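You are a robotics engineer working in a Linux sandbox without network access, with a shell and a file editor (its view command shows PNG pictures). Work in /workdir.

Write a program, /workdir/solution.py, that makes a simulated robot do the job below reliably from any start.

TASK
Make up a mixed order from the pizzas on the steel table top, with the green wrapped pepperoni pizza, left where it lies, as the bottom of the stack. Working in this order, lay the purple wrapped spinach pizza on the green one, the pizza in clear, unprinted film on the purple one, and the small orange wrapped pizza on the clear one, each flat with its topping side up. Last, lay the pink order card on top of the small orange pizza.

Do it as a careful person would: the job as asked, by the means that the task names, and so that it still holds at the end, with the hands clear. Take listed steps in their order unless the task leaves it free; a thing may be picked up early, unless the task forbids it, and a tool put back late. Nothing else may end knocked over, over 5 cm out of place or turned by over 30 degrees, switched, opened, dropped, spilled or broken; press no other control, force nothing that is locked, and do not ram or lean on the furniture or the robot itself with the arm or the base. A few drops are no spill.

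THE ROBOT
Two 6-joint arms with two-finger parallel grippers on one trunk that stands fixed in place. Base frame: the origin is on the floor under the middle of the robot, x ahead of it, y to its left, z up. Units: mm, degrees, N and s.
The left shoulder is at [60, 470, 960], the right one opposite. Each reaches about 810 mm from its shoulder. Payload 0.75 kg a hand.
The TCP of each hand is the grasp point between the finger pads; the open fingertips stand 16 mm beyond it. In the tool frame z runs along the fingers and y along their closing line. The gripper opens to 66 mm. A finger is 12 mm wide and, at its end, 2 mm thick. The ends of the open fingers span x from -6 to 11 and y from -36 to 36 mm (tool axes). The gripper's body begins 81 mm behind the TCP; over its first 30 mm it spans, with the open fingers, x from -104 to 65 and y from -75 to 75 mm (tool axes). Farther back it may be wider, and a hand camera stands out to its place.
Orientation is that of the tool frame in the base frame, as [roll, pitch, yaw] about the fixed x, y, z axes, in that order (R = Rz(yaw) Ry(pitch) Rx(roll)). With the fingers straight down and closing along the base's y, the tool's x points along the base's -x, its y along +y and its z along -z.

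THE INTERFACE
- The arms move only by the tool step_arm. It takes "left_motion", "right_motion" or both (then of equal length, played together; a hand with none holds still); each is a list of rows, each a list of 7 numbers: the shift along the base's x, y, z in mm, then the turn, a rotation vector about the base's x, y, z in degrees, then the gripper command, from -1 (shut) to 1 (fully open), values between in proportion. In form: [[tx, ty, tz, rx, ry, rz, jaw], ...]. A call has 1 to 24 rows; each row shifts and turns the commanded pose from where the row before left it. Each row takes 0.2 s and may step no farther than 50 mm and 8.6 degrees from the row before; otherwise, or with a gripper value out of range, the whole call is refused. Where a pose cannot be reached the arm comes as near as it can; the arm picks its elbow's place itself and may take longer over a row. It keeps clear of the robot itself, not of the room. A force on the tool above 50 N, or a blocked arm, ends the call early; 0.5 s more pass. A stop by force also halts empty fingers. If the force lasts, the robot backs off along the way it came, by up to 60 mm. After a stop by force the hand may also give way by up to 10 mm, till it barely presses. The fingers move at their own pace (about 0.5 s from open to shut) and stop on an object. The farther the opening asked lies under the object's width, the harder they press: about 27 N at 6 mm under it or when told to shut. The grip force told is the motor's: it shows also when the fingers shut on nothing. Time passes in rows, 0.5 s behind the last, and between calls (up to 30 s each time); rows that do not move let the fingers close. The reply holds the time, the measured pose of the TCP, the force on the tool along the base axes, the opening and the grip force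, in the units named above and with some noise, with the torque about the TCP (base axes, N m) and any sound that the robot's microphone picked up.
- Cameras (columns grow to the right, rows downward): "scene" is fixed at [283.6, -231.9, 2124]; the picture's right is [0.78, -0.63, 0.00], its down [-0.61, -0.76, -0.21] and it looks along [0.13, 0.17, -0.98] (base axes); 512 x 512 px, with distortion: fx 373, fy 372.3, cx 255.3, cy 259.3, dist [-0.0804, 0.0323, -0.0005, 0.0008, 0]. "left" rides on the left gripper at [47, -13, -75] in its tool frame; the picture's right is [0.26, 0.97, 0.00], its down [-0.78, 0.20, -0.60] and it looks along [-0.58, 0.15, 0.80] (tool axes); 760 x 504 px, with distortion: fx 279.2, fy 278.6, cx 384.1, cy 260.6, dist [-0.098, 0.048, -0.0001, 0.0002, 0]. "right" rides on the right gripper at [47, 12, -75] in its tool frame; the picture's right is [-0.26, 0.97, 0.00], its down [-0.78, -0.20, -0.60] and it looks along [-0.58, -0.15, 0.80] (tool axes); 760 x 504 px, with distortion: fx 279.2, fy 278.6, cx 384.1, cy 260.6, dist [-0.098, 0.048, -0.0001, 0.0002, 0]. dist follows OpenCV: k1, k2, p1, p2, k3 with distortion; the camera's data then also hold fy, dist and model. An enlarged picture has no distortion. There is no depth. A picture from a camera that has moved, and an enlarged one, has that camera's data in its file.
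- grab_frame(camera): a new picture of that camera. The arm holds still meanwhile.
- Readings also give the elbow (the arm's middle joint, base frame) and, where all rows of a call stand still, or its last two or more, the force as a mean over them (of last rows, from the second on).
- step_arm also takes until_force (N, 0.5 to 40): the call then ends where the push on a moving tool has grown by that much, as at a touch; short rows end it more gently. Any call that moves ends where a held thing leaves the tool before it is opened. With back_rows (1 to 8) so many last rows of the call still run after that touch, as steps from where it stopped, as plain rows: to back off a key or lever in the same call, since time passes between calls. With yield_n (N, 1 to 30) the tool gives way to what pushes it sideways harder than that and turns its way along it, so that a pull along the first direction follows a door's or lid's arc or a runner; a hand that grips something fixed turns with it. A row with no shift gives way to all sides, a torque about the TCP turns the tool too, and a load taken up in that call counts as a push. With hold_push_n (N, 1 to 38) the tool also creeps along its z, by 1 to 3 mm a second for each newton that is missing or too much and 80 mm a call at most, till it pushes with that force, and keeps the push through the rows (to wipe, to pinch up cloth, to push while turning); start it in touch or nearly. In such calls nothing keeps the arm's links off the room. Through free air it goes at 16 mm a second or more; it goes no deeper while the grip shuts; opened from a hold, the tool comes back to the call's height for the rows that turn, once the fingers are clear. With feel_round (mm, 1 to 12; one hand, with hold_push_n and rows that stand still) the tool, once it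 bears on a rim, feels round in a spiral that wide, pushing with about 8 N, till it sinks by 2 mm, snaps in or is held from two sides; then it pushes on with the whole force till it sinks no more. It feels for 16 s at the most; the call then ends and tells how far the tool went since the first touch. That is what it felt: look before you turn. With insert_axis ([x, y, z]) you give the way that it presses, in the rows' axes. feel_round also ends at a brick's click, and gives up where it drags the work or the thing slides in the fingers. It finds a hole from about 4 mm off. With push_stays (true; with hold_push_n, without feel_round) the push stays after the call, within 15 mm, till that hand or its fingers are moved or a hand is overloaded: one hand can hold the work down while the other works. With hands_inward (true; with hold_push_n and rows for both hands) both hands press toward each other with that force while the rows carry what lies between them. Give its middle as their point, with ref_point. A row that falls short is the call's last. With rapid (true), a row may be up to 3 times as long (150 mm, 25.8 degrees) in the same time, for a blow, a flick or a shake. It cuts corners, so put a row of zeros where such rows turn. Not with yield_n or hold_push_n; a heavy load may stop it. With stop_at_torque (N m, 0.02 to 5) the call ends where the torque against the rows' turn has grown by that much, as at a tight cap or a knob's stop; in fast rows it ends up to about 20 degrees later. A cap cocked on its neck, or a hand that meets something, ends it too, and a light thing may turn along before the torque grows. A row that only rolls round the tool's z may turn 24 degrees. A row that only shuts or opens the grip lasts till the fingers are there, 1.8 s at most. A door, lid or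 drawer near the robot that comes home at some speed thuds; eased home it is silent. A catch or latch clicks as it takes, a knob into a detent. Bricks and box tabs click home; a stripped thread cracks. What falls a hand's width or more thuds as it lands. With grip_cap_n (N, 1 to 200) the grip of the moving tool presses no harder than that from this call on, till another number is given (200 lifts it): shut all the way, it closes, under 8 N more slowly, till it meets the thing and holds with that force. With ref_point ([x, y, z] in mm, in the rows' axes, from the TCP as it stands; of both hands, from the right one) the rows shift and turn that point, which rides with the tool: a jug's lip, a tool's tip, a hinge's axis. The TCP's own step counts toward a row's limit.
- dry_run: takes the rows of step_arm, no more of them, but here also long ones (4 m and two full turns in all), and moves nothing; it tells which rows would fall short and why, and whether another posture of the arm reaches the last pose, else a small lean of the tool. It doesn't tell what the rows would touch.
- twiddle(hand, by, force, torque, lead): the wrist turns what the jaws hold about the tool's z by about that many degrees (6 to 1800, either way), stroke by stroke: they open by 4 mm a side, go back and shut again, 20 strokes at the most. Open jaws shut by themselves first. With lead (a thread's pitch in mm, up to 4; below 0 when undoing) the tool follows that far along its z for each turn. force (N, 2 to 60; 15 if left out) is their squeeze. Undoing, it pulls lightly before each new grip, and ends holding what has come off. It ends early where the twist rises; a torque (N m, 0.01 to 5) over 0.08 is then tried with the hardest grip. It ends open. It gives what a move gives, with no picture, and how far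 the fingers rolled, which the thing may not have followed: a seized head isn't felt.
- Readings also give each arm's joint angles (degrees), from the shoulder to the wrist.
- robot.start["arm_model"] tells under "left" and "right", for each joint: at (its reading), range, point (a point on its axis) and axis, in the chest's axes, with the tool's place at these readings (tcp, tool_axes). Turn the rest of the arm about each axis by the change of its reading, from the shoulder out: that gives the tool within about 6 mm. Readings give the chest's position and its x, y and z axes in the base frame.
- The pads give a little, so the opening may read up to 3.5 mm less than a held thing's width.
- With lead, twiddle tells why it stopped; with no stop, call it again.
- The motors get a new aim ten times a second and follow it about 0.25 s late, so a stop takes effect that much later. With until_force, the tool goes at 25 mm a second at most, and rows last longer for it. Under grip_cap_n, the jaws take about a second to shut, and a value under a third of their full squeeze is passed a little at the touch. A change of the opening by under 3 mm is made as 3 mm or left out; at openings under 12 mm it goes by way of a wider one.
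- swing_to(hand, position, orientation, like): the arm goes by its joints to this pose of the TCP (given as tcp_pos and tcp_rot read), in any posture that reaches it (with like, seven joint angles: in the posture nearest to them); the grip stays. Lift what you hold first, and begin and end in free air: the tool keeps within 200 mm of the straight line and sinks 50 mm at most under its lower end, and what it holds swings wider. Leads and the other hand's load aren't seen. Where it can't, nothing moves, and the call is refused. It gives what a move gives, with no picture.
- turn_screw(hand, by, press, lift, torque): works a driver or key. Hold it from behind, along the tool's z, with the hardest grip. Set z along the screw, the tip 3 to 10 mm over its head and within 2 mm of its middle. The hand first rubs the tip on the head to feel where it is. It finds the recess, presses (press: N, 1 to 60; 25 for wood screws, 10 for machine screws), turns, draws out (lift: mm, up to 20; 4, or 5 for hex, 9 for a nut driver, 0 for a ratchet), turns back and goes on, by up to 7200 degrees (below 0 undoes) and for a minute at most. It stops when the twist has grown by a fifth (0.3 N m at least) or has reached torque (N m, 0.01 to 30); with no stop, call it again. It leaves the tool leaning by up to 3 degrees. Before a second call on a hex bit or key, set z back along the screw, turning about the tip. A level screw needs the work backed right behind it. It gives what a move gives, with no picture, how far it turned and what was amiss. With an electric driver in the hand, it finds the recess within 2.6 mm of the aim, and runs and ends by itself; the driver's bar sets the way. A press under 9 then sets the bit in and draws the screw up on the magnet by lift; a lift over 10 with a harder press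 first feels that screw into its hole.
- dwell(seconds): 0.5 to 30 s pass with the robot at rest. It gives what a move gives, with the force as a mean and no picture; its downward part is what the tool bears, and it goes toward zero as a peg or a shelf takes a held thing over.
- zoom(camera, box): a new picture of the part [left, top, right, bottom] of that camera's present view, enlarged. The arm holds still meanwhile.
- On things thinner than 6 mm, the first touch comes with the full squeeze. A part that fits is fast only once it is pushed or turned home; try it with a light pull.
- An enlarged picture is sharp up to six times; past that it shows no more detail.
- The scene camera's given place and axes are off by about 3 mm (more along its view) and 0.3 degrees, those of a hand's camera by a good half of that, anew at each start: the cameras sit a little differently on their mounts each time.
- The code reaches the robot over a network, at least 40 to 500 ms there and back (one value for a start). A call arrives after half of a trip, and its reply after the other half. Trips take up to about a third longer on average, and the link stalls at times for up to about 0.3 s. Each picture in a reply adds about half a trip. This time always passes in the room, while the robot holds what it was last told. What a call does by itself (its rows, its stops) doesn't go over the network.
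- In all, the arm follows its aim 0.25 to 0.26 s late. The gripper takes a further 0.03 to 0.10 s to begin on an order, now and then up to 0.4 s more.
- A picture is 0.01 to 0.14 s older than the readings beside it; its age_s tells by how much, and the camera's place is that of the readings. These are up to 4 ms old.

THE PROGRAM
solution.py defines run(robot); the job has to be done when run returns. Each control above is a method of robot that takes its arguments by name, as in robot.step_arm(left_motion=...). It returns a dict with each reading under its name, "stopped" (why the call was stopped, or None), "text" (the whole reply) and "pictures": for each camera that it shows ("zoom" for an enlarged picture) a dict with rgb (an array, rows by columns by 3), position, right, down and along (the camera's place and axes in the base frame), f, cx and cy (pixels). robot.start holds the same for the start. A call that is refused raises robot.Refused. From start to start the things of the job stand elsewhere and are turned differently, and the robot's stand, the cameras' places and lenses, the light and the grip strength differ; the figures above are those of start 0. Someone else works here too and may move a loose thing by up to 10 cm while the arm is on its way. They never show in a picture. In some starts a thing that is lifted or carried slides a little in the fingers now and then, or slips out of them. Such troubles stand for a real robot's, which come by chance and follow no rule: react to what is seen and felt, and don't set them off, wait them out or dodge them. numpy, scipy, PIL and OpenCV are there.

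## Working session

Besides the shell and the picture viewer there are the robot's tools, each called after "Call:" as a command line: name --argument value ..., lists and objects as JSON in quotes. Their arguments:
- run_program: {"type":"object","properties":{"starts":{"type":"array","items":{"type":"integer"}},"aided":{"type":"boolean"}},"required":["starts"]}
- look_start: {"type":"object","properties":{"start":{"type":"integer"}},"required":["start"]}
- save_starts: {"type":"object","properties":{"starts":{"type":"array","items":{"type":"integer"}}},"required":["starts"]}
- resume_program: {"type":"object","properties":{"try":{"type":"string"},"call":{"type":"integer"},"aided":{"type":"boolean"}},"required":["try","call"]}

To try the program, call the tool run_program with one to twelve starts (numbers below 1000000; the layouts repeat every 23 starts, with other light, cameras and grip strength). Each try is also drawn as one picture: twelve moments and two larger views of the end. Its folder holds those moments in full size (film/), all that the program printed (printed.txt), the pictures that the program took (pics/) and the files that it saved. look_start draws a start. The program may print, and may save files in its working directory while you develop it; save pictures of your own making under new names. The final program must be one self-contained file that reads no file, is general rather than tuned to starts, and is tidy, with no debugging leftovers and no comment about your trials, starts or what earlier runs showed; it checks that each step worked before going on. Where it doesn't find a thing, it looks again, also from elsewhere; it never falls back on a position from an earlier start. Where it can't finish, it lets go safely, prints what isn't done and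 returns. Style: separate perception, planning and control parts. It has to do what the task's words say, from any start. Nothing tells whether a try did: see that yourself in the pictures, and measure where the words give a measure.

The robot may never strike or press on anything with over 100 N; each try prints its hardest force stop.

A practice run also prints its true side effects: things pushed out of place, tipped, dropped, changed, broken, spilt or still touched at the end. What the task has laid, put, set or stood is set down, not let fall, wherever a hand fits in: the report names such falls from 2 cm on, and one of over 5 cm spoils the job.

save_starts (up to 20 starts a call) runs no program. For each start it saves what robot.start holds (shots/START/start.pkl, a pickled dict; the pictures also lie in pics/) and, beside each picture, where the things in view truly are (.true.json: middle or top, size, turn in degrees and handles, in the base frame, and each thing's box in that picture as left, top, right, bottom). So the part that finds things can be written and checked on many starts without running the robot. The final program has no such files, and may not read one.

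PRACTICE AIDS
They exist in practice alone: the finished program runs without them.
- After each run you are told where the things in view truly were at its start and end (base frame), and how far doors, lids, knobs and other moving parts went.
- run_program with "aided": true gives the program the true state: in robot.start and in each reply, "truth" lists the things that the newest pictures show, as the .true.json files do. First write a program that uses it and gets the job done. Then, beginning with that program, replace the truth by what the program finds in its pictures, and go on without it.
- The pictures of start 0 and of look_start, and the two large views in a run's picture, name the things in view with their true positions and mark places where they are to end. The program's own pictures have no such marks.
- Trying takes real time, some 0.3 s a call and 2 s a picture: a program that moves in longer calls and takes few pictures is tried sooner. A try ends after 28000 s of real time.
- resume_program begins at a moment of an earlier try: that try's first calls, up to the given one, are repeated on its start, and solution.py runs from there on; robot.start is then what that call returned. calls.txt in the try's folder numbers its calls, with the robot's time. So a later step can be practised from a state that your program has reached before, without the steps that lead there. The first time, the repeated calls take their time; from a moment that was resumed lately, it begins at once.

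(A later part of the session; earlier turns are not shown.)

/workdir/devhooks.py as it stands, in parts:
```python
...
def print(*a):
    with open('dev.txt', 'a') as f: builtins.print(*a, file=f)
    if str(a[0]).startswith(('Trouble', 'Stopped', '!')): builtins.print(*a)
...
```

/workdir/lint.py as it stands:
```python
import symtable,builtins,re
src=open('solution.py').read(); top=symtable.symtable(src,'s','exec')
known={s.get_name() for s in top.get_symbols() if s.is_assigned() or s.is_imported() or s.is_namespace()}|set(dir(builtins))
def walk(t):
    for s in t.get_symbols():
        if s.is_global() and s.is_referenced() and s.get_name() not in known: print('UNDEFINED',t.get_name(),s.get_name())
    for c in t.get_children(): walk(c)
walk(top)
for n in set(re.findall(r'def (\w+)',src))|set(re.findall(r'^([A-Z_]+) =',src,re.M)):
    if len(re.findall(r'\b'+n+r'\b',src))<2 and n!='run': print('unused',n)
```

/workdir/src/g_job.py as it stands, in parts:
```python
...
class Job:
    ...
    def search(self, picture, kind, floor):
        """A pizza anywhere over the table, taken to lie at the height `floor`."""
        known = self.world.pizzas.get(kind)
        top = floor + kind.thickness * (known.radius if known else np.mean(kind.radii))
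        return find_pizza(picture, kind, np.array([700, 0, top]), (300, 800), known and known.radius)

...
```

Call:
run_program --starts '[0,1,2,6,7,8,9,12]' --aided true

```text
start 0: the program ran to its end; ended at 180 s after 164 calls; force stops 0; side effects: none; picture: runs/011_start0/film.png
truly, at the start (base frame, mm): wrapped pizza middle [595.0, 201.0, 907.0], turned 177.0 degrees; wrapped pizza middle [580.0, -104.0, 907.0], turned 177.0 degrees; clear-wrapped pizza middle [559.0, 503.0, 905.0], turned 177.0 degrees; small wrapped pizza middle [560.0, -404.0, 909.0], turned 177.0 degrees; order card middle [500.0, -556.0, 898.0], turned -93.0 degrees
truly, at the end (base frame, mm): wrapped pizza middle [581.0, -103.0, 929.0], turned 159.0 degrees; wrapped pizza middle [580.0, -104.0, 907.0], turned 177.0 degrees; clear-wrapped pizza middle [559.0, 503.0, 905.0], turned 177.0 degrees; small wrapped pizza middle [560.0, -404.0, 909.0], turned 177.0 degrees; order card middle [500.0, -556.0, 898.0], turned -93.0 degrees; piece of crust middle [604.0, -687.0, 907.0]; scrap tub middle [603.0, -721.0, 937.0], turned -93.0 degrees; piece of crust middle [601.0, -754.0, 906.0]
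Trouble: the left arm stopped: left hand out of reach, approached as far as the arm can
Trouble: the left arm stopped: left hand out of reach, approached as far as the arm can
Trouble: the left arm stopped: left hand out of reach, approached as far as the arm can
Trouble: the left arm stopped: left hand out of reach, approached as far as the arm can
Stopped, as the left arm stopped: left hand out of reach, approached as far as the arm can. Not done: lay the clear-wrapped pizza on the purple pizza; lay the orange pizza on the clear-wrapped pizza; lay the order card on the orange pizza.

start 1: the program ran to its end; ended at 318 s after 284 calls; force stops 0; side effects: none; picture: runs/011_start1/film.png
truly, at the start (base frame, mm): wrapped pizza middle [636.0, 156.0, 904.0], turned -178.0 degrees; wrapped pizza middle [635.0, -154.0, 904.0], turned -178.0 degrees; clear-wrapped pizza middle [553.0, 537.0, 902.0], turned -54.0 degrees; small wrapped pizza middle [633.0, -449.0, 906.0], turned -178.0 degrees; order card middle [581.0, -615.0, 895.0], turned -88.0 degrees
truly, at the end (base frame, mm): wrapped pizza middle [632.0, -153.0, 927.0], turned 162.0 degrees; wrapped pizza middle [635.0, -154.0, 904.0], turned -178.0 degrees; clear-wrapped pizza middle [630.0, -150.0, 946.0], turned -62.0 degrees; small wrapped pizza middle [630.0, -148.0, 966.0], turned -157.0 degrees; order card middle [636.0, -147.0, 978.0], turned -86.0 degrees; piece of crust middle [700.0, -728.0, 903.0]

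start 2: the program ran to its end; ended at 377 s after 296 calls; force stops 0; side effects: none; picture: runs/011_start2/film.png
truly, at the start (base frame, mm): wrapped pizza middle [625.0, 167.0, 905.0], turned 176.0 degrees; wrapped pizza middle [600.0, -107.0, 905.0], turned 176.0 degrees; clear-wrapped pizza middle [657.0, 479.0, 903.0], turned 78.0 degrees; small wrapped pizza middle [568.0, -403.0, 906.0], turned 176.0 degrees; order card middle [515.0, -562.0, 897.0], turned -94.0 degrees
truly, at the end (base frame, mm): wrapped pizza middle [602.0, -107.0, 925.0], turned 155.0 degrees; wrapped pizza middle [601.0, -107.0, 905.0], turned 176.0 degrees; clear-wrapped pizza middle [599.0, -105.0, 942.0], turned 59.0 degrees; small wrapped pizza middle [597.0, -108.0, 959.0], turned -167.0 degrees; order card middle [603.0, -103.0, 970.0], turned -81.0 degrees; piece of crust middle [614.0, -696.0, 905.0]; scrap tub middle [612.0, -730.0, 935.0], turned -94.0 degrees; piece of crust middle [610.0, -763.0, 905.0]

start 6: the program ran to its end; ended at 290 s after 262 calls; force stops 0; side effects: none; picture: runs/011_start6/film.png
truly, at the start (base frame, mm): wrapped pizza middle [615.0, 185.0, 904.0], turned 176.0 degrees; wrapped pizza middle [592.0, -119.0, 904.0], turned 176.0 degrees; clear-wrapped pizza middle [585.0, 488.0, 902.0], turned 176.0 degrees; small wrapped pizza middle [566.0, -418.0, 905.0], turned 176.0 degrees; order card middle [503.0, -569.0, 895.0], turned -94.0 degrees
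truly, at the end (base frame, mm): wrapped pizza middle [588.0, -119.0, 925.0], turned 172.0 degrees; wrapped pizza middle [593.0, -120.0, 904.0], turned 176.0 degrees; clear-wrapped pizza middle [587.0, -117.0, 944.0], turned 155.0 degrees; small wrapped pizza middle [587.0, -118.0, 963.0], turned -166.0 degrees; order card middle [594.0, -117.0, 975.0], turned -82.0 degrees; piece of crust middle [603.0, -703.0, 904.0]; scrap tub middle [601.0, -736.0, 934.0], turned -94.0 degrees; piece of crust middle [599.0, -770.0, 903.0]

start 7: the program ran to its end; ended at 301 s after 267 calls; force stops 0; side effects: none; picture: runs/011_start7/film.png
truly, at the start (base frame, mm): wrapped pizza middle [716.0, 224.0, 902.0], turned 179.0 degrees; wrapped pizza middle [697.0, -85.0, 902.0], turned 179.0 degrees; clear-wrapped pizza middle [652.0, 526.0, 899.0], turned 179.0 degrees; small wrapped pizza middle [677.0, -380.0, 903.0], turned 179.0 degrees; order card middle [621.0, -534.0, 893.0], turned -91.0 degrees
truly, at the end (base frame, mm): wrapped pizza middle [698.0, -85.0, 924.0], turned 159.0 degrees; wrapped pizza middle [697.0, -85.0, 902.0], turned 179.0 degrees; clear-wrapped pizza middle [700.0, -86.0, 944.0], turned 158.0 degrees; small wrapped pizza middle [702.0, -86.0, 963.0], turned -161.0 degrees; order card middle [687.0, -84.0, 975.0], turned -84.0 degrees; piece of crust middle [728.0, -662.0, 901.0]; scrap tub middle [727.0, -696.0, 931.0], turned -91.0 degrees
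Trouble: no arm can push it to the middle

start 8: the program ran to its end; ended at 287 s after 260 calls; force stops 0; side effects: none; picture: runs/011_start8/film.png
truly, at the start (base frame, mm): wrapped pizza middle [621.0, 159.0, 905.0], turned -179.0 degrees; wrapped pizza middle [625.0, -146.0, 905.0], turned -179.0 degrees; clear-wrapped pizza middle [566.0, 458.0, 903.0], turned -179.0 degrees; small wrapped pizza middle [624.0, -446.0, 907.0], turned -179.0 degrees; order card middle [573.0, -602.0, 896.0], turned -89.0 degrees
truly, at the end (base frame, mm): wrapped pizza middle [624.0, -145.0, 927.0], turned 163.0 degrees; wrapped pizza middle [625.0, -146.0, 905.0], turned -179.0 degrees; clear-wrapped pizza middle [618.0, -144.0, 946.0], turned 161.0 degrees; small wrapped pizza middle [615.0, -143.0, 964.0], turned -159.0 degrees; order card middle [621.0, -139.0, 976.0], turned -85.0 degrees; piece of crust middle [685.0, -727.0, 905.0]; scrap tub middle [686.0, -760.0, 935.0], turned -89.0 degrees
Trouble: it found no way there; nothing moved

start 9: the program ran to its end; ended at 344 s after 279 calls; force stops 0; side effects: none; picture: runs/011_start9/film.png
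truly, at the start (base frame, mm): wrapped pizza middle [685.0, 213.0, 912.0], turned 174.0 degrees; wrapped pizza middle [659.0, -69.0, 912.0], turned 174.0 degrees; clear-wrapped pizza middle [724.0, 520.0, 909.0], turned 170.0 degrees; small wrapped pizza middle [615.0, -355.0, 913.0], turned 174.0 degrees; order card middle [559.0, -513.0, 903.0], turned -96.0 degrees
truly, at the end (base frame, mm): wrapped pizza middle [660.0, -69.0, 931.0], turned 154.0 degrees; wrapped pizza middle [660.0, -70.0, 912.0], turned 174.0 degrees; clear-wrapped pizza middle [658.0, -68.0, 949.0], turned 147.0 degrees; small wrapped pizza middle [657.0, -68.0, 966.0], turned -170.0 degrees; order card middle [665.0, -67.0, 977.0], turned -81.0 degrees; scrap tub middle [653.0, -683.0, 942.0], turned -96.0 degrees; piece of crust middle [655.0, -649.0, 912.0]; piece of crust middle [649.0, -716.0, 911.0]

start 12: the program ran to its end; ended at 421 s after 308 calls; force stops 0; side effects: none; picture: runs/011_start12/film.png
truly, at the start (base frame, mm): wrapped pizza middle [602.0, 173.0, 909.0], turned -86.0 degrees; wrapped pizza middle [598.0, -125.0, 909.0], turned -180.0 degrees; clear-wrapped pizza middle [609.0, 480.0, 907.0], turned -98.0 degrees; small wrapped pizza middle [590.0, -422.0, 910.0], turned -180.0 degrees; order card middle [550.0, -585.0, 901.0], turned -90.0 degrees
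truly, at the end (base frame, mm): wrapped pizza middle [595.0, -123.0, 929.0], turned -106.0 degrees; wrapped pizza middle [598.0, -125.0, 909.0], turned -180.0 degrees; clear-wrapped pizza middle [590.0, -122.0, 946.0], turned -119.0 degrees; small wrapped pizza middle [598.0, -123.0, 963.0], turned -162.0 degrees; order card middle [607.0, -123.0, 974.0], turned -82.0 degrees; piece of crust middle [660.0, -711.0, 909.0]; scrap tub middle [661.0, -745.0, 939.0], turned -90.0 degrees; piece of crust middle [661.0, -778.0, 909.0]
```

```bash
cd /workdir && cat > sm.py <<'E'
import sys,re,glob
for pat in sys.argv[1:]:
  for d in sorted(glob.glob(f'runs/{pat}*'),key=lambda d:int(d.split('start')[1])):
    o=d[5:]+':'; prev=''
    for l in open(d+'/dev.txt'):
        if m:=re.match(r'== (pizza (\w)\S* pizza|card) off (\d+) overhang (\S+)',l): o+=f' {(m[2] or "K").upper()}{m[3]}'+(f'/{m[4]}' if int(m[3])>110 else '')
        elif m:=re.match(r'(gripped|pinched) depth (\d+) width (\S+)( of (\S+) force (\S+))?',l): o+=f' g{m[2]}'+(f'w{float(m[3])-float(m[5]):+.0f}' if m[5] and abs(float(m[3])-float(m[5]))>1.2 else ''); F=m[6] or F
        elif m:=re.match(r'held: width (\S+) -> (\S+) \[(.*)\]',l):
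            v=[float(x) for x in m[3].split()]; t=re.search(r"'tilt', (\d+)",prev); o+=f' [{"t"+t[1] if t else ""}'+(f' dw{float(m[2])-float(m[1]):.1f}' if abs(float(m[2])-float(m[1]))>.15 else '')+(f' s{v[0]:.0f},{v[2]:.0f}' if max(map(abs,v))>2.5 else '')+']'
        elif l.startswith(('Trouble','Stopped','!')): o+=' <'+l.strip()[:60]+'>'
        elif l.startswith('Done: lay'): o+=' |'
        prev=l
    print(o,'F',F)
E
python3 sm.py 011; grep -B5 -A12 -m1 Trouble runs/011_start0/dev.txt | cut -c1-260; grep -B3 -A1 -m1 Trouble runs/011_start8/dev.txt | cut -c1-200;  grep -B4 -A17 -m1 Trouble runs/011_start7/dev.txt | grep -E '^  [0-9]|==|Trou' | cut -c1-200
```

```text
011_start0: P304/59 g56 P307/72 g66 [t4] [t2 s2,-7] P80 P2 | C605/106 <Trouble: the left arm stopped: left hand out of reach, appro> C605/106 <Trouble: the left arm stopped: left hand out of reach, appro> C605/106 <Trouble: the left arm stopped: left hand out of reach, appro> C605/106 <Trouble: the left arm stopped: left hand out of reach, appro> <Stopped, as the left arm stopped: left hand out of reach, ap> F 26.8
011_start1: P310/43 g40 P316/72 g68 [t2 dw0.5] [t4 dw1.2] P70 P1 | C694/108 g66 [t4 dw1.2] [t4 dw1.2 s-7,-0] C77 C4 | O300/49 g46 O301/64 g59 [t1 dw0.3] [t1 dw0.4] O88 O1 | K471/14.8 K471/18.7 g16 K6 | F 25.2
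011_start2: P275/51 g48 P281/65 g60 [t3] [t3 s-1,-4] P72 P1 | C587/40 g37 C585/63 g58 [t3] [t3 s-1,-8] C75 C0 | O299/46 g43 O300/56 g51 [t5 s-3,-1] [t4] O73 O3 | K463/11.7 K463/19.6 g16 K7 | F 24.7
011_start6: P304/57 g54 P307/69 g65 [t3 dw1.0] [t5 dw1.3 s-37,8] P57 P4 | C605/103 g64 [t4 dw1.4] [t4 dw1.4 s-5,2] C70 C2 | O301/44 g41 O303/61 g56 [t4 dw0.7] [t5 dw1.3 s-2,13] O71 O2 | K463/29.4 g16 K7 | F 27.6
011_start7: P310/42 g39 P314/72 g68 [t2] [t3] P73 P1 | C612/108 g66 [t2] [t2] C76 C2 | O295/48 g45 O299/62 g58 [t3] [t2] O84 O15 <Trouble: no arm can push it to the middle> O1 | K461/23.5 g16 K14 | F 32.6
011_start8: <Trouble: it found no way there; nothing moved> P305/57 g54 P309/69 g66 [t1] [t2] P71 P2 | C605/103 g64 [t0 dw0.4] [t3 dw0.9] C73 C2 | O302/44 g41 O302/62 g57 [t2] [t3] O81 O3 | K462/28.1 g16 K6 | F 30.1
011_start9: P284/53 g50 P287/66 g61 [t3] [t3] P67 P1 | C591/42 g39 C589/64 g59 [t2] [t2] C69 C1 | O290/48 g45 O292/57 g52 [t3] [t3] O77 O1 | K460/18.9 g16 K9 | F 31.8
011_start12: P298/49 g46 P301/64 g60 [t3 dw0.7] [t4 dw1.1] P63 P2 | C603/37 g34 C601/63 g58 [t4 dw1.2 s5,0] [t4 dw1.6 s-8,2] C68 C6 | O299/46 g43 O302/57 g51 [t2] [t1] O73 O10 O8 | K464/10.0 K465/19.7 g16 K9 | F 22.3
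== pizza purple pizza off 2 overhang 59
Done: lay the purple pizza on the green pizza.
seen purple pizza [ 577.9 -101.   927.2] R 147.1 (1.0,) ('err', [-3.1, 2.0, -1.8], 147.0, 'tilt', 0)
seen clear-wrapped pizza [556.9 503.5 903.2] R 143.6 (0.87,) ('err', [-2.1, 0.5, -1.8], 143.5, 'tilt', 0)
== pizza clear-wrapped pizza off 605 overhang 106
Trouble: the left arm stopped: left hand out of reach, approached as far as the arm can
trouble [388.  510.4 911.8] [('wrapp', [581.0, -103.0, 929.0], 159.0, 0), ('wrapp', [580.0, -104.0, 907.0], 177.0, 0), ('clear', [559.0, 503.0, 905.0], 177.0, 0), ('small', [560.0, -404.0, 909.0], 177.0, 1), ('order', [500.0, -556.0, 898.0], -93.0, 1), ('piece
p_rot: [88.4, 2.2, 81.8]
right_wrist_force: [9.9, -0.7, 0.5]
right_torque: [0.04, 0.25, -0.05]
right_width: 66.0
right_grip_force: 0.1
right_joint angles: [-10.0, -49.9, 0.0, 159.0, -5.3, -20.8, 92.8]
right_elbow: [-128.3, -436.6, 1199.2]
left joints allow a turn about the tool's z of: [250.0, -90.0]
chest position: [0.1, -0.0, 960.1]
chest axes: [[1.0, 0.0, 0.0], [0.0, 1.0, 0.0], [0.0, 0.0, 1.0]]
  155 l F [ 388.  510. 1095.] err [-0.4  1.1 -1.7] q [-22 -38 156 -48 -36 127] w 65.7 
  25 r T [ 467. -357. 1068.] err [ 2.  -0.2 -2.6] q [ 42  -3 134  66 -66  -1] w 66.0 
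view right 0 orange pizza 78
  28 r T [ 469. -357. 1100.] err [ 2.1  0.7 -4.7] q [ 42  -7 131  68 -63  -9] w 66.0 
Trouble: it found no way there; nothing moved
trouble [ 471.2 -356.6 1095.3] [('wrapp', [621.0, 159.0, 905.0], -179.0, 0), ('wrapp', [625.0, -146.0, 905.0], -179.0, 0), ('clear', [566.0, 458.0, 903.0], -179.0, 0), ('small', [624.0, -446.0, 907.0]
  251 r T [ 473. -155.  960.] err [0.3 0.8 0.3] q [ 50  16 125  47 -52  64] w 0.0 
== pizza orange pizza off 15 overhang 30
Trouble: no arm can push it to the middle
  258 r F [ 402. -176. 1088.] err [ 0.3  1.4 -0.5] q [ 59 -10 128  75 -46  31] w 65.8 
  260 r s [ 361. -529. 1088.] err [ 2.9  1.7 -3.8] q [-12 -48 161   0 -25  92] w 65.8 
== pizza orange pizza off 1 overhang 30
```

```bash
cd /workdir && wc -l src/*.py && cat build.sh && cat src/a_head.py src/b_geom.py
```

```text
   28 src/a_head.py
  164 src/b_geom.py
  314 src/c_perc.py
   76 src/d_calib.py
  305 src/e_plan.py
  148 src/f_ctrl.py
  382 src/g_job.py
 1417 total
#!/bin/sh
cd /workdir
if [ "$1" = final ]; then cat src/[a-y]_*.py | grep -v '#DEV$' > solution.py; else cat src/[a-y]_*.py devhooks.py $2 > solution.py; fi
python3 -m py_compile solution.py; date
python3 lint.py
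"""Stack three pizzas on the green one and lay the order card on top.

Each pizza is clamped at the part of its rim that overhangs the table, laid on the stack with
the lower finger just clear of it, and pushed to the middle.  The card is taken by its faces at
the table's edge.  Units are mm and degrees, in the base frame.

Parts: geometry and arm model, perception, calibration, planning, control, the job.
"""
from copy import copy
from dataclasses import dataclass, replace

import cv2
import numpy as np
from scipy import ndimage, signal, stats
from scipy.optimize import least_squares
from scipy.spatial.transform import Rotation

HANDS = ("left", "right")
SIDE = {"left": 1.0, "right": -1.0}
UP = np.array([0.0, 0.0, 1.0])
TIP = 16.0                  # the fingertips stand this far beyond the TCP
FULL_OPENING = 66.0


class Trouble(Exception):
    """A step did not work; the message says what was seen or felt."""


# ------------------------------------------------------------------ geometry and arm model

def turn(rotvec):
    """Rotation matrix of a rotation vector."""
    return cv2.Rodrigues(np.radians(np.asarray(rotvec, float)))[0]


def turn_between(rot_from, rot_to):
    """Rotation vector, about the base axes, from one orientation to another."""
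    return Rotation.from_matrix(rot_to @ rot_from.T).as_rotvec(degrees=True)


def heading(yaw):
    """Level unit vector."""
    return np.array([np.cos(np.radians(yaw)), np.sin(np.radians(yaw)), 0.0])


def yaw_of(vector):
    return float(np.degrees(np.arctan2(vector[1], vector[0])))


def level_distance(a, b):
    return float(np.hypot(a[0] - b[0], a[1] - b[1]))


def at_height(point, z):
    return np.array([point[0], point[1], z], float)


@dataclass
class Picture:
    """An image with the camera that took it; the columns of `axes` are right, down, along."""
    rgb: np.ndarray
    position: np.ndarray
    axes: np.ndarray
    matrix: np.ndarray
    dist: np.ndarray

    @classmethod
    def of(cls, data):
        axes = np.stack([data["right"], data["down"], data["along"]], axis=1)
        matrix = np.array([[data["f"], 0, data["cx"]], [0, data.get("fy", data["f"]), data["cy"]],
                           [0, 0, 1.0]])
        return cls(np.asarray(data["rgb"]), np.array(data["position"], float),
                   Rotation.from_matrix(axes).as_matrix(), matrix,
                   np.array(data.get("dist", np.zeros(5)), float))

    def moved(self, change):
        """The same picture with its camera shifted by change[:3] and turned by change[3:]."""
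        return replace(self, position=self.position + change[:3], axes=turn(change[3:]) @ self.axes)

    def project(self, points):
        local = (points - self.position) @ self.axes
        depth = np.maximum(local[..., 2], 1.0)
        x, y = local[..., 0] / depth, local[..., 1] / depth
        k1, k2, p1, p2, k3 = self.dist
        r2 = np.minimum(x * x + y * y, 9.0)
        gain = 1 + r2 * (k1 + r2 * (k2 + r2 * k3))
        u = x * gain + 2 * p1 * x * y + p2 * (r2 + 2 * x * x)
        v = y * gain + 2 * p2 * x * y + p1 * (r2 + 2 * y * y)
        return np.stack([u, v], axis=-1) * self.matrix.diagonal()[:2] + self.matrix[:2, 2]

    def rays(self, pixels):
        """Viewing directions of pixels, in the camera's axes."""
        flat = cv2.undistortPointsIter(np.asarray(pixels, float).reshape(-1, 1, 2), self.matrix,
                                       self.dist, None, None, (cv2.TERM_CRITERIA_COUNT, 30, 0))
        return np.c_[flat[:, 0], np.ones(len(flat))]

    def cast(self, rays, z):
        """Where rays, given in the camera's axes, meet the level plane at height z."""
        along = rays @ self.axes.T
        return self.position + along * ((z - self.position[2]) / along[..., 2])[..., None]

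    def slide(self, point, z):
        """The point at height z that is seen in the same place as `point`."""
        return self.cast((point - self.position) @ self.axes, z)

    def sample(self, points):
        """Colours at a 2-D array of points, and which of the points are in view."""
        pixels = self.project(points).astype(np.float32)
        colours = cv2.remap(self.rgb.astype(np.float32), pixels[..., 0], pixels[..., 1],
                            cv2.INTER_LINEAR, borderMode=cv2.BORDER_REPLICATE)
        return colours, np.all((pixels >= 0) & (pixels <= np.array(self.rgb.shape[1::-1]) - 1), axis=-1)


class TopView:
    """A picture redrawn on a level plane as seen from above; rows run along x, columns along y."""

    def __init__(self, picture, centre, reach, scale):
        half = np.round(np.broadcast_to(reach, 2) / scale).astype(int)
        self.scale = scale
        self.corner = np.asarray(centre, float) - np.r_[half * scale, 0]
        self.points = self.point(np.moveaxis(np.indices(2 * half + 1), 0, -1))
        self.rgb, self.valid = picture.sample(self.points)

    def point(self, cells):
        cells = np.asarray(cells, float)
        return self.corner + np.concatenate([cells * self.scale, cells[..., :1] * 0], axis=-1)

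    def distance_from(self, point):
        return np.hypot(self.points[..., 0] - point[0], self.points[..., 1] - point[1])


class Chain:
    """Kinematics of one arm over its six moving joints."""
    MOVING = [0, 1, 3, 4, 5, 6]

    def __init__(self, start, hand):
        model, chest = start["arm_model"][hand], np.array(start["chest position"])
        self.rest = np.array(model["at"])[self.MOVING]
        self.limits = np.array(model["range"])[self.MOVING]
        self.pivots = np.array(model["point"])[self.MOVING] + chest
        axes = np.array(model["axis"])[self.MOVING]
        self.axes = axes / np.linalg.norm(axes, axis=1, keepdims=True)
        self.tcp = np.array(model["tcp"]) + chest
        self.tool = Rotation.from_matrix(np.array(model["tool_axes"]).T).as_matrix()
        self.shoulder = self.pivots[1]

    def corrected(self, errors):
        """This chain with offsets of its joints, a shift and a tilt of its shoulder, and a shift of its tool."""
        offsets, shift, tilt, tool_shift = np.split(errors, [6, 9, 11])
        true, tilt = copy(self), turn(np.r_[tilt, 0])
        true.rest, true.shoulder = self.rest - offsets, self.shoulder + shift
        true.pivots, true.axes = true.shoulder + (self.pivots - self.shoulder) @ tilt.T, self.axes @ tilt.T
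        true.tool = tilt @ self.tool
        true.tcp = true.shoulder + tilt @ (self.tcp - self.shoulder) + true.tool @ tool_shift
        return true

    def frames(self, joints):
        """Pivots and axes of the joints, and the tool's position and orientation."""
        rot, shift, pivots, axes = np.eye(3), np.zeros(3), [], []
        for pivot, axis, angle in zip(self.pivots, self.axes, joints - self.rest):
            pivots.append(rot @ pivot + shift)
            axes.append(rot @ axis)
            rot = rot @ turn(axis * angle)
            shift = pivots[-1] - rot @ pivot
        return np.array(pivots), np.array(axes), rot @ self.tcp + shift, rot @ self.tool

    def forward(self, joints):
        return self.frames(joints)[2:]

    def inverse(self, position, rot, near):
        """Joint angles for a pose, in the posture of `near`; None if there are none."""
        joints = np.array(near, float)
        for _ in range(40):
            pivots, axes, tcp, tool = self.frames(joints)
            miss = np.r_[position - tcp, turn_between(tool, rot)]
            if np.abs(miss).max() < 0.01:
                return joints
            jacobian = np.r_[np.radians(np.cross(axes, tcp - pivots)).T, axes.T]
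            step = np.linalg.lstsq(jacobian, miss, rcond=1e-4)[0]
            joints += step * min(1.0, 20 / max(np.abs(step).max(), 1e-9))
        return None

    def leverage(self, joints, beyond=0.0):
        """Gravity's lever (m) on each joint: for the arm itself, and for a load beyond the TCP."""
        pivots, axes, tcp, tool = self.frames(joints)
        lever = np.cross(-UP, axes) / 1000
        own = 0.4 * lever @ (tcp - pivots[4])
        own[1] += lever[1] @ (pivots[2] + pivots[4] - 2 * pivots[1])
        own[2] += lever[2] @ (pivots[4] - pivots[2])
        return own, np.sum(lever * (tcp + tool[:, 2] * beyond - pivots), axis=1)
```

```bash
cd /workdir && cat src/c_perc.py
```

```text
# ------------------------------------------------------------------ perception

@dataclass(frozen=True)
class Kind:
    """What a sort of pizza looks like; `thickness` and `circle` are shares of its radius."""
    name: str
    radii: tuple        # the least and the greatest radius to look for
    thickness: float
    circle: float       # where its top turns darker outward: the label's ring, or the crust
    hue: float = None   # of the label's ring against the label's ground; None without a label


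GREEN = Kind("green pizza", (122, 162), 0.147, 0.756, -165)
PURPLE = Kind("purple pizza", (122, 162), 0.147, 0.756, -90)
CLEAR = Kind("clear-wrapped pizza", (119, 158), 0.115, 0.946)
ORANGE = Kind("orange pizza", (104, 140), 0.170, 0.746, 55)
STACK_ORDER = (GREEN, PURPLE, CLEAR, ORANGE)
CARD_SIZE = np.array([127.0, 76.0])
CARD_THICKNESS = 2.0
# The open fingers' outline as the right hand's camera sees it, in the tool's frame.
FINGER_OUTLINE = np.array([[[18.5, -42.3, -24.5], [8.5, -32.9, 15.6], [-1.8, -33.0, 15.7], [-17.2, -33.2, -55.6]],
                           [[-11.8, 33.6, -64.8], [-1.8, 32.6, 15.9], [9.0, 32.5, 15.1], [21.7, 45.3, -34.8]]])
SPOKES = np.array([heading(angle) for angle in range(0, 360, 2)])


@dataclass
class Pizza:
    kind: Kind
    top: np.ndarray     # the middle of its upper face
    radius: float

    @property
    def thickness(self):
        return self.kind.thickness * self.radius

    @property
    def middle(self):
        return self.top - UP * self.thickness / 2


@dataclass
class Card:
    corners: np.ndarray

    @property
    def middle(self):
        return self.corners.mean(axis=0)


@dataclass
class Table:
    point: np.ndarray   # on the near edge of its top
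    inward: np.ndarray

    @property
    def z(self):
        return self.point[2]

    @property
    def along(self):
        return np.cross(UP, self.inward)

    def depth(self, points):
        """How far points lie inside the near edge."""
        return (points - self.point) @ self.inward


def tint(rgb):
    """Redness and yellowness of colours, whatever their brightness."""
    red, green, blue = np.moveaxis(rgb, -1, 0)
    return np.stack([red - green, (red + green) / 2 - blue], axis=-1) / (rgb.mean(axis=-1, keepdims=True) + 10)


def slopes(view, blur, floor):
    """Which way a view gets brighter, as vectors that reach length one at clear edges."""
    grey = view.rgb.mean(axis=2)
    slope = np.dstack([ndimage.gaussian_filter(grey, blur, order=order) for order in ((1, 0), (0, 1))])
    return slope * (view.valid / (np.linalg.norm(slope, axis=2) + floor))[..., None]


def circle_candidates(view, radii, count):
    """Centres and radii of the best circles at which a view turns darker outward."""
    slope = slopes(view, 0.8, 3.0)
    half = int(max(radii) / view.scale) + 2
    offsets = np.moveaxis(np.indices((2 * half + 1,) * 2), 0, -1) - half
    distance = np.maximum(np.linalg.norm(offsets, axis=2), 1)
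    scores = []
    for radius in radii:
        ring = np.clip(1 - np.abs(distance - radius / view.scale), 0, 1)
        kernel = offsets * (ring / ring.sum() / distance)[..., None]
        scores.append(signal.fftconvolve(slope, kernel, mode="same", axes=(0, 1)).sum(axis=2))
    best, which = np.max(scores, axis=0), np.argmax(scores, axis=0)
    cells = np.argwhere((best == ndimage.maximum_filter(best, 7)) & (best > 0.2))
    cells = sorted(map(tuple, cells), key=lambda cell: -best[cell])[:count]
    return [(view.point(cell), radii[which[cell]]) for cell in cells]


def trace_circle(picture, centre, radius):
    """Refine a circle along spokes; returns its centre, its radius and the share of it that shows."""
    for window in (5.0, 3.0):
        steps = radius + np.arange(-window - 2, window + 2, 0.25)
        grey = picture.sample(centre + SPOKES[:, None] * steps[:, None])[0].mean(axis=2)
        fall = -ndimage.gaussian_filter1d(grey, 3, axis=1, order=1)[:, 8:-8] * 4
        clear = fall.max(axis=1) > 2
        if clear.sum() < 20:
            return centre, radius, 0.0
        rim = (centre + SPOKES * steps[8:-8][fall.argmax(axis=1), None])[clear, :2]
        fit = least_squares(lambda c: np.linalg.norm(rim - c[:2], axis=1) - c[2],
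                            np.r_[centre[:2], radius], loss="cauchy", f_scale=0.7)
        centre, radius = at_height(fit.x, centre[2]), fit.x[2]
    return centre, radius, np.sum(np.abs(fit.fun) < 1.8) / len(SPOKES)


def chequered(picture, centre, radius):
    """How clearly a label's two rows of squares run round outside a circle, from 0 to about 1."""
    rows = picture.sample(centre + SPOKES[:, None] * radius * np.array([[1.075], [1.165]]))[0].mean(axis=2)
    wave = rows[:, 0] - rows[:, 1]
    wave = np.tanh((wave - ndimage.gaussian_filter1d(wave, 4, mode="wrap")) / 8)
    return 2 * np.abs(np.fft.rfft(wave))[22:36].max() / len(wave)


def looks_like(picture, pizza):
    """Whether the pattern and the colours inside a circle are those of the pizza's kind."""
    def band(inner, outer):
        shares = np.linspace(inner, outer, 8)[:, None]
        return tint(picture.sample(pizza.top + SPOKES[:, None] * shares * pizza.radius)[0])

    def labelled(circle):
        DBG.append(round(float(chequered(picture, pizza.top, pizza.radius * circle)),2))  #DEV
        return chequered(picture, pizza.top, pizza.radius * circle) > 0.55

    if pizza.kind.hue is None:
        yellow = np.median(band(0.2, 0.9)[..., 1]) - np.percentile(band(1.1, 1.4)[..., 1], 30)
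        return yellow > 0.03 and not labelled(GREEN.circle) and not labelled(pizza.kind.circle)
    contrast = band(0.765, 0.89).mean(axis=(0, 1)) - band(0.71, 0.735).mean(axis=(0, 1))
    return (contrast @ heading(pizza.kind.hue)[:2] > max(0.025, 0.8 * np.linalg.norm(contrast))
            and labelled(pizza.kind.circle))


def find_pizza(picture, kind, near, reach, radius=None):
    """The pizza of a kind whose top lies level, within `reach` of `near` and at its height."""
    radii = np.arange(*kind.radii, 3.0) if radius is None else radius * np.array([0.97, 0.985, 1, 1.015, 1.03])
    view = TopView(picture, near, np.add(reach, radii[-1]), 2.5)
    best, best_share = None, 0.45
    for centre, size in circle_candidates(view, radii * kind.circle, 12):
        centre, size, share = trace_circle(picture, centre, size)
        pizza = Pizza(kind, centre, size / kind.circle)
        if share > best_share and looks_like(picture, pizza):
            best, best_share = pizza, share
    DBG.append(('share', round(float(best_share),2)))  #DEV
    return best


def edge_contrast(picture, table, spots, gap):
    """How much brighter it is just inside a line than just outside, at those spots on it that aren't reddish."""
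    colours, valid = picture.sample(spots[:, None] + table.inward * np.array([[gap], [-gap]]))
    grey = colours.mean(axis=2) + 10
    redness = tint(colours)[..., 0].max(axis=1)
    return np.log(grey[:, 0] / grey[:, 1]) * valid.all(axis=1) * (redness < tint(picture.rgb[::8, ::8].mean(axis=(0, 1)))[0] + 0.15)


def bare_spots(table, pizzas, step):
    """Spots of a line in the gaps of the row of pizzas."""
    ends = [(pizza.top - table.point) @ table.along for pizza in pizzas]
    spots = table.point + table.along * np.arange(min(ends), max(ends), step)[:, None]
    for pizza in pizzas:
        spots = spots[np.linalg.norm((spots - pizza.top)[:, :2], axis=1) > pizza.radius + 12]
    return spots


def find_table(picture, pizzas, z):
    """The table's near edge: going outward, the first long line at which bright turns dark."""
    row = at_height(np.mean([pizza.top for pizza in pizzas], axis=0), z)

    def score(line):
        spots = bare_spots(line, pizzas, 5)
        return np.tanh(edge_contrast(picture, line, spots, 3)).sum() / (len(spots) + 10) if len(spots) else 0

    lines = [[Table(row - heading(yaw) * back, heading(yaw)) for back in np.arange(20, 200, 2.0)]
             for yaw in np.arange(-14, 14.1, 0.4)]
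    scores, parallels = max((([score(line) for line in parallels], parallels) for parallels in lines),
                            key=lambda scored: max(scored[0]))
    found = signal.find_peaks(scores, height=max(0.08, 0.65 * max(scores)), distance=10)[0]
    DBG.append([(int(i*2+20),round(float(scores[i]),2)) for i in signal.find_peaks(scores,height=.05,distance=10)[0]])  #DEV
    return parallels[found[0]] if len(found) else None


def trace_table(pictures, table, pizzas):
    """Refine the table's edge in enlarged pictures."""
    spots, shifts, found = bare_spots(table, pizzas, 2), np.arange(-10, 10.1, 0.25), []
    for picture in pictures:
        contrast = np.array([edge_contrast(picture, table, spots + table.inward * shift, 0.8)
                             * picture.sample((spots + table.inward * shift)[None])[0][0].mean(axis=1)
                             for shift in shifts])
        clear = contrast.max(axis=0) > 12
        found += zip((spots[clear] - table.point) @ table.along, shifts[contrast.argmax(axis=0)][clear])
    if len(found) < 20:
        return table
    along, across = np.transpose(found)
    skew, shift = least_squares(lambda line: np.polyval(line, along) - across,
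                                tuple(stats.siegelslopes(across, along)), x_scale=[1e-3, 1], loss="cauchy").x
    inward = table.inward - table.along * skew
    return Table(table.point + table.inward * shift, inward / np.linalg.norm(inward))


def find_card(picture, near, reach, shown=0.85):
    """The pink card within `reach` of `near`, if at least the share `shown` of it is in sight."""
    view = TopView(picture, near, np.add(reach, 80), 1.0 if np.max(reach) < 250 else 2.5)
    rgb = cv2.GaussianBlur(view.rgb, (0, 0), 1.0)
    rgb = rgb / np.median((picture.rgb + 1.0) / (picture.rgb.mean(axis=2, keepdims=True) + 1), axis=(0, 1))
    red, green, blue = np.moveaxis(rgb, -1, 0)
    pink = np.minimum(red - green, 2 * (blue - green) + 0.5 * (red - green)) * view.valid
    patches, count = ndimage.label(ndimage.binary_opening((pink > 0.13 * red + 5) & (green > 0.42 * red),
                                                          iterations=2))
    best, best_fill = None, 0.0
    for label in 1 + np.flatnonzero(np.bincount(patches.ravel())[1:] * view.scale ** 2 > 2000):
        patch = patches == label
        patch = ndimage.binary_dilation(patch, iterations=3) & (pink > np.median(pink[patch]) / 2)
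        cells = np.argwhere(ndimage.binary_fill_holes(patch)).astype(np.float32)
        box = cv2.minAreaRect(cells)
        size = np.sort(box[1])[::-1] * view.scale / CARD_SIZE
        fill = len(cells) / (box[1][0] * box[1][1] + 1)
        DBG.append(('card', size.round(2), round(fill,2), np.median(rgb[patch],axis=0).round()))  #DEV
        if size.max() < 1.2 and size.prod() * fill > shown and fill > best_fill:
            best, best_fill = Card(view.point(cv2.boxPoints(box))), fill
    return best


def camera_shift(picture, hand):
    """How far a hand's camera, given in the tool's frame, is off its place, by the open fingers' outline."""
    corners = FINGER_OUTLINE * [1, -SIDE[hand], 1]
    sides = np.diff(corners, axis=1).reshape(-1, 1, 3)
    points = corners[:, :-1].reshape(-1, 1, 3) + sides * np.linspace(0.1, 0.9, 10)[:, None]
    pixel_out = np.cross(sides / np.linalg.norm(sides, axis=2, keepdims=True), points - picture.position)
    pixel_out *= -SIDE[hand] / picture.matrix[0, 0]
    grid, best = (np.indices((15, 15, 29)).reshape(3, -1).T - [7, 7, 14]) @ picture.axes.T, np.zeros(3)
    for gap, step in ((4.0, 1.0), (2.0, 0.4), (0.8, 0.15)):
        shifts = best + grid * step
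        inside, outside = (picture.sample((points + pixel_out * offset).reshape(-1, 3) - shifts[:, None])[0]
                           .mean(axis=2) + 10 for offset in (-gap, gap))
        best = shifts[np.tanh(2 * np.log(outside / inside)).mean(axis=1).argmax()]
    return best


def detail(view, fine):
    """Band-passed brightness and colour differences, with the local contrast evened out."""
    red, green, blue = np.moveaxis(view.rgb, -1, 0)
    planes = np.dstack([(red + green + blue) / 6, red - green, (red + green) / 2 - blue])
    planes = cv2.GaussianBlur(planes, (0, 0), fine) - cv2.GaussianBlur(planes, (0, 0), 4 * fine)
    energy = cv2.GaussianBlur(np.sum(planes ** 2, axis=2), (0, 0), 4 * fine)
    return (planes * (view.valid / np.sqrt(energy + 4))[..., None]).astype(np.float32)


def peak(score):
    """The highest value of a map, and its place to a fraction of a cell (None on the border)."""
    row, col = np.unravel_index(np.argmax(score), score.shape)
    if not (0 < row < score.shape[0] - 1 and 0 < col < score.shape[1] - 1):
        return float(score[row, col]), None
    lines = np.array([score[row - 1:row + 2, col], score[row, col - 1:col + 2]], float)
    bend = np.minimum(lines[:, 0] - 2 * lines[:, 1] + lines[:, 2], -1e-9)
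    return float(score[row, col]), np.array([row, col]) + (lines[:, 0] - lines[:, 2]) / (2 * bend)


def match_patches(overhead, close, top, radius, scale, search):
    """Points of a pizza's top as the overhead picture has them, and their pixels in the close one."""
    half, search = 12, int(search / scale)
    reach = radius + (half + search + 1) * scale
    known, seen = TopView(overhead, top, reach, scale), TopView(close, top, reach, scale)
    known_detail, seen_detail = detail(known, 1.2), detail(seen, 1.2)
    usable = (known.distance_from(top) < 0.86 * radius) & known.valid & seen.valid
    stride, pairs = int(radius / 8 / scale), []
    for row, col in np.argwhere(usable[::stride, ::stride]) * stride:
        wide = half + search
        likeness, place = peak(cv2.matchTemplate(
            seen_detail[row - wide:row + wide + 1, col - wide:col + wide + 1],
            known_detail[row - half:row + half + 1, col - half:col + half + 1], cv2.TM_CCOEFF_NORMED))
        if place is not None and likeness > 0.4:
            pairs.append([(row, col), place + (row - search, col - search)])
    pairs = np.reshape(pairs, (-1, 2, 2))
    return known.point(pairs[:, 0]), close.project(seen.point(pairs[:, 1]))


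def match_top(overhead, close, top, radius):
    """Match a pizza's top between two pictures, though the close one's camera is only roughly known.

    Returns the points as the overhead picture has them and their pixels in the close picture,
    or None.
    """
    known = TopView(overhead, top, radius, 3.0)
    pattern = detail(known, 1.2) * (known.distance_from(top) < radius)[..., None]
    guesses = []
    for tilt_x in (-5, -2.5, 0, 2.5, 5):
        for tilt_y in (-5, -2.5, 0, 2.5, 5):
            for rise in (-30, -20, -10, 0, 10, 20, 30):
                guess = close.moved(np.array([0, 0, rise, tilt_x, tilt_y, 0]))
                seen = TopView(guess, top, radius + 60, 3.0)
                likeness, place = peak(cv2.matchTemplate(detail(seen, 1.2), pattern, cv2.TM_CCORR))
                if place is not None:
                    guesses.append((likeness, guess.moved(np.r_[known.corner - seen.point(place), 0, 0, 0])))
    for _, camera in sorted(guesses, key=lambda guess: -guess[0])[:4]:
        for scale, search in ((2.0, 12), (1.5, 8), (1.0, 4), (0.8, 3)):
            points, pixels = match_patches(overhead, camera, top, radius, scale, search)
            if len(points) < 20:
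                break
            fit = least_squares(lambda change: (camera.moved(change).project(points) - pixels).ravel(),
                                np.zeros(6), loss="cauchy", f_scale=scale ** 2 / 2)
            camera = camera.moved(fit.x)
        else:
            good = np.linalg.norm(camera.project(points) - pixels, axis=1) < 1.0
            if good.sum() >= 40:
                return points[good], pixels[good]
    return None
```

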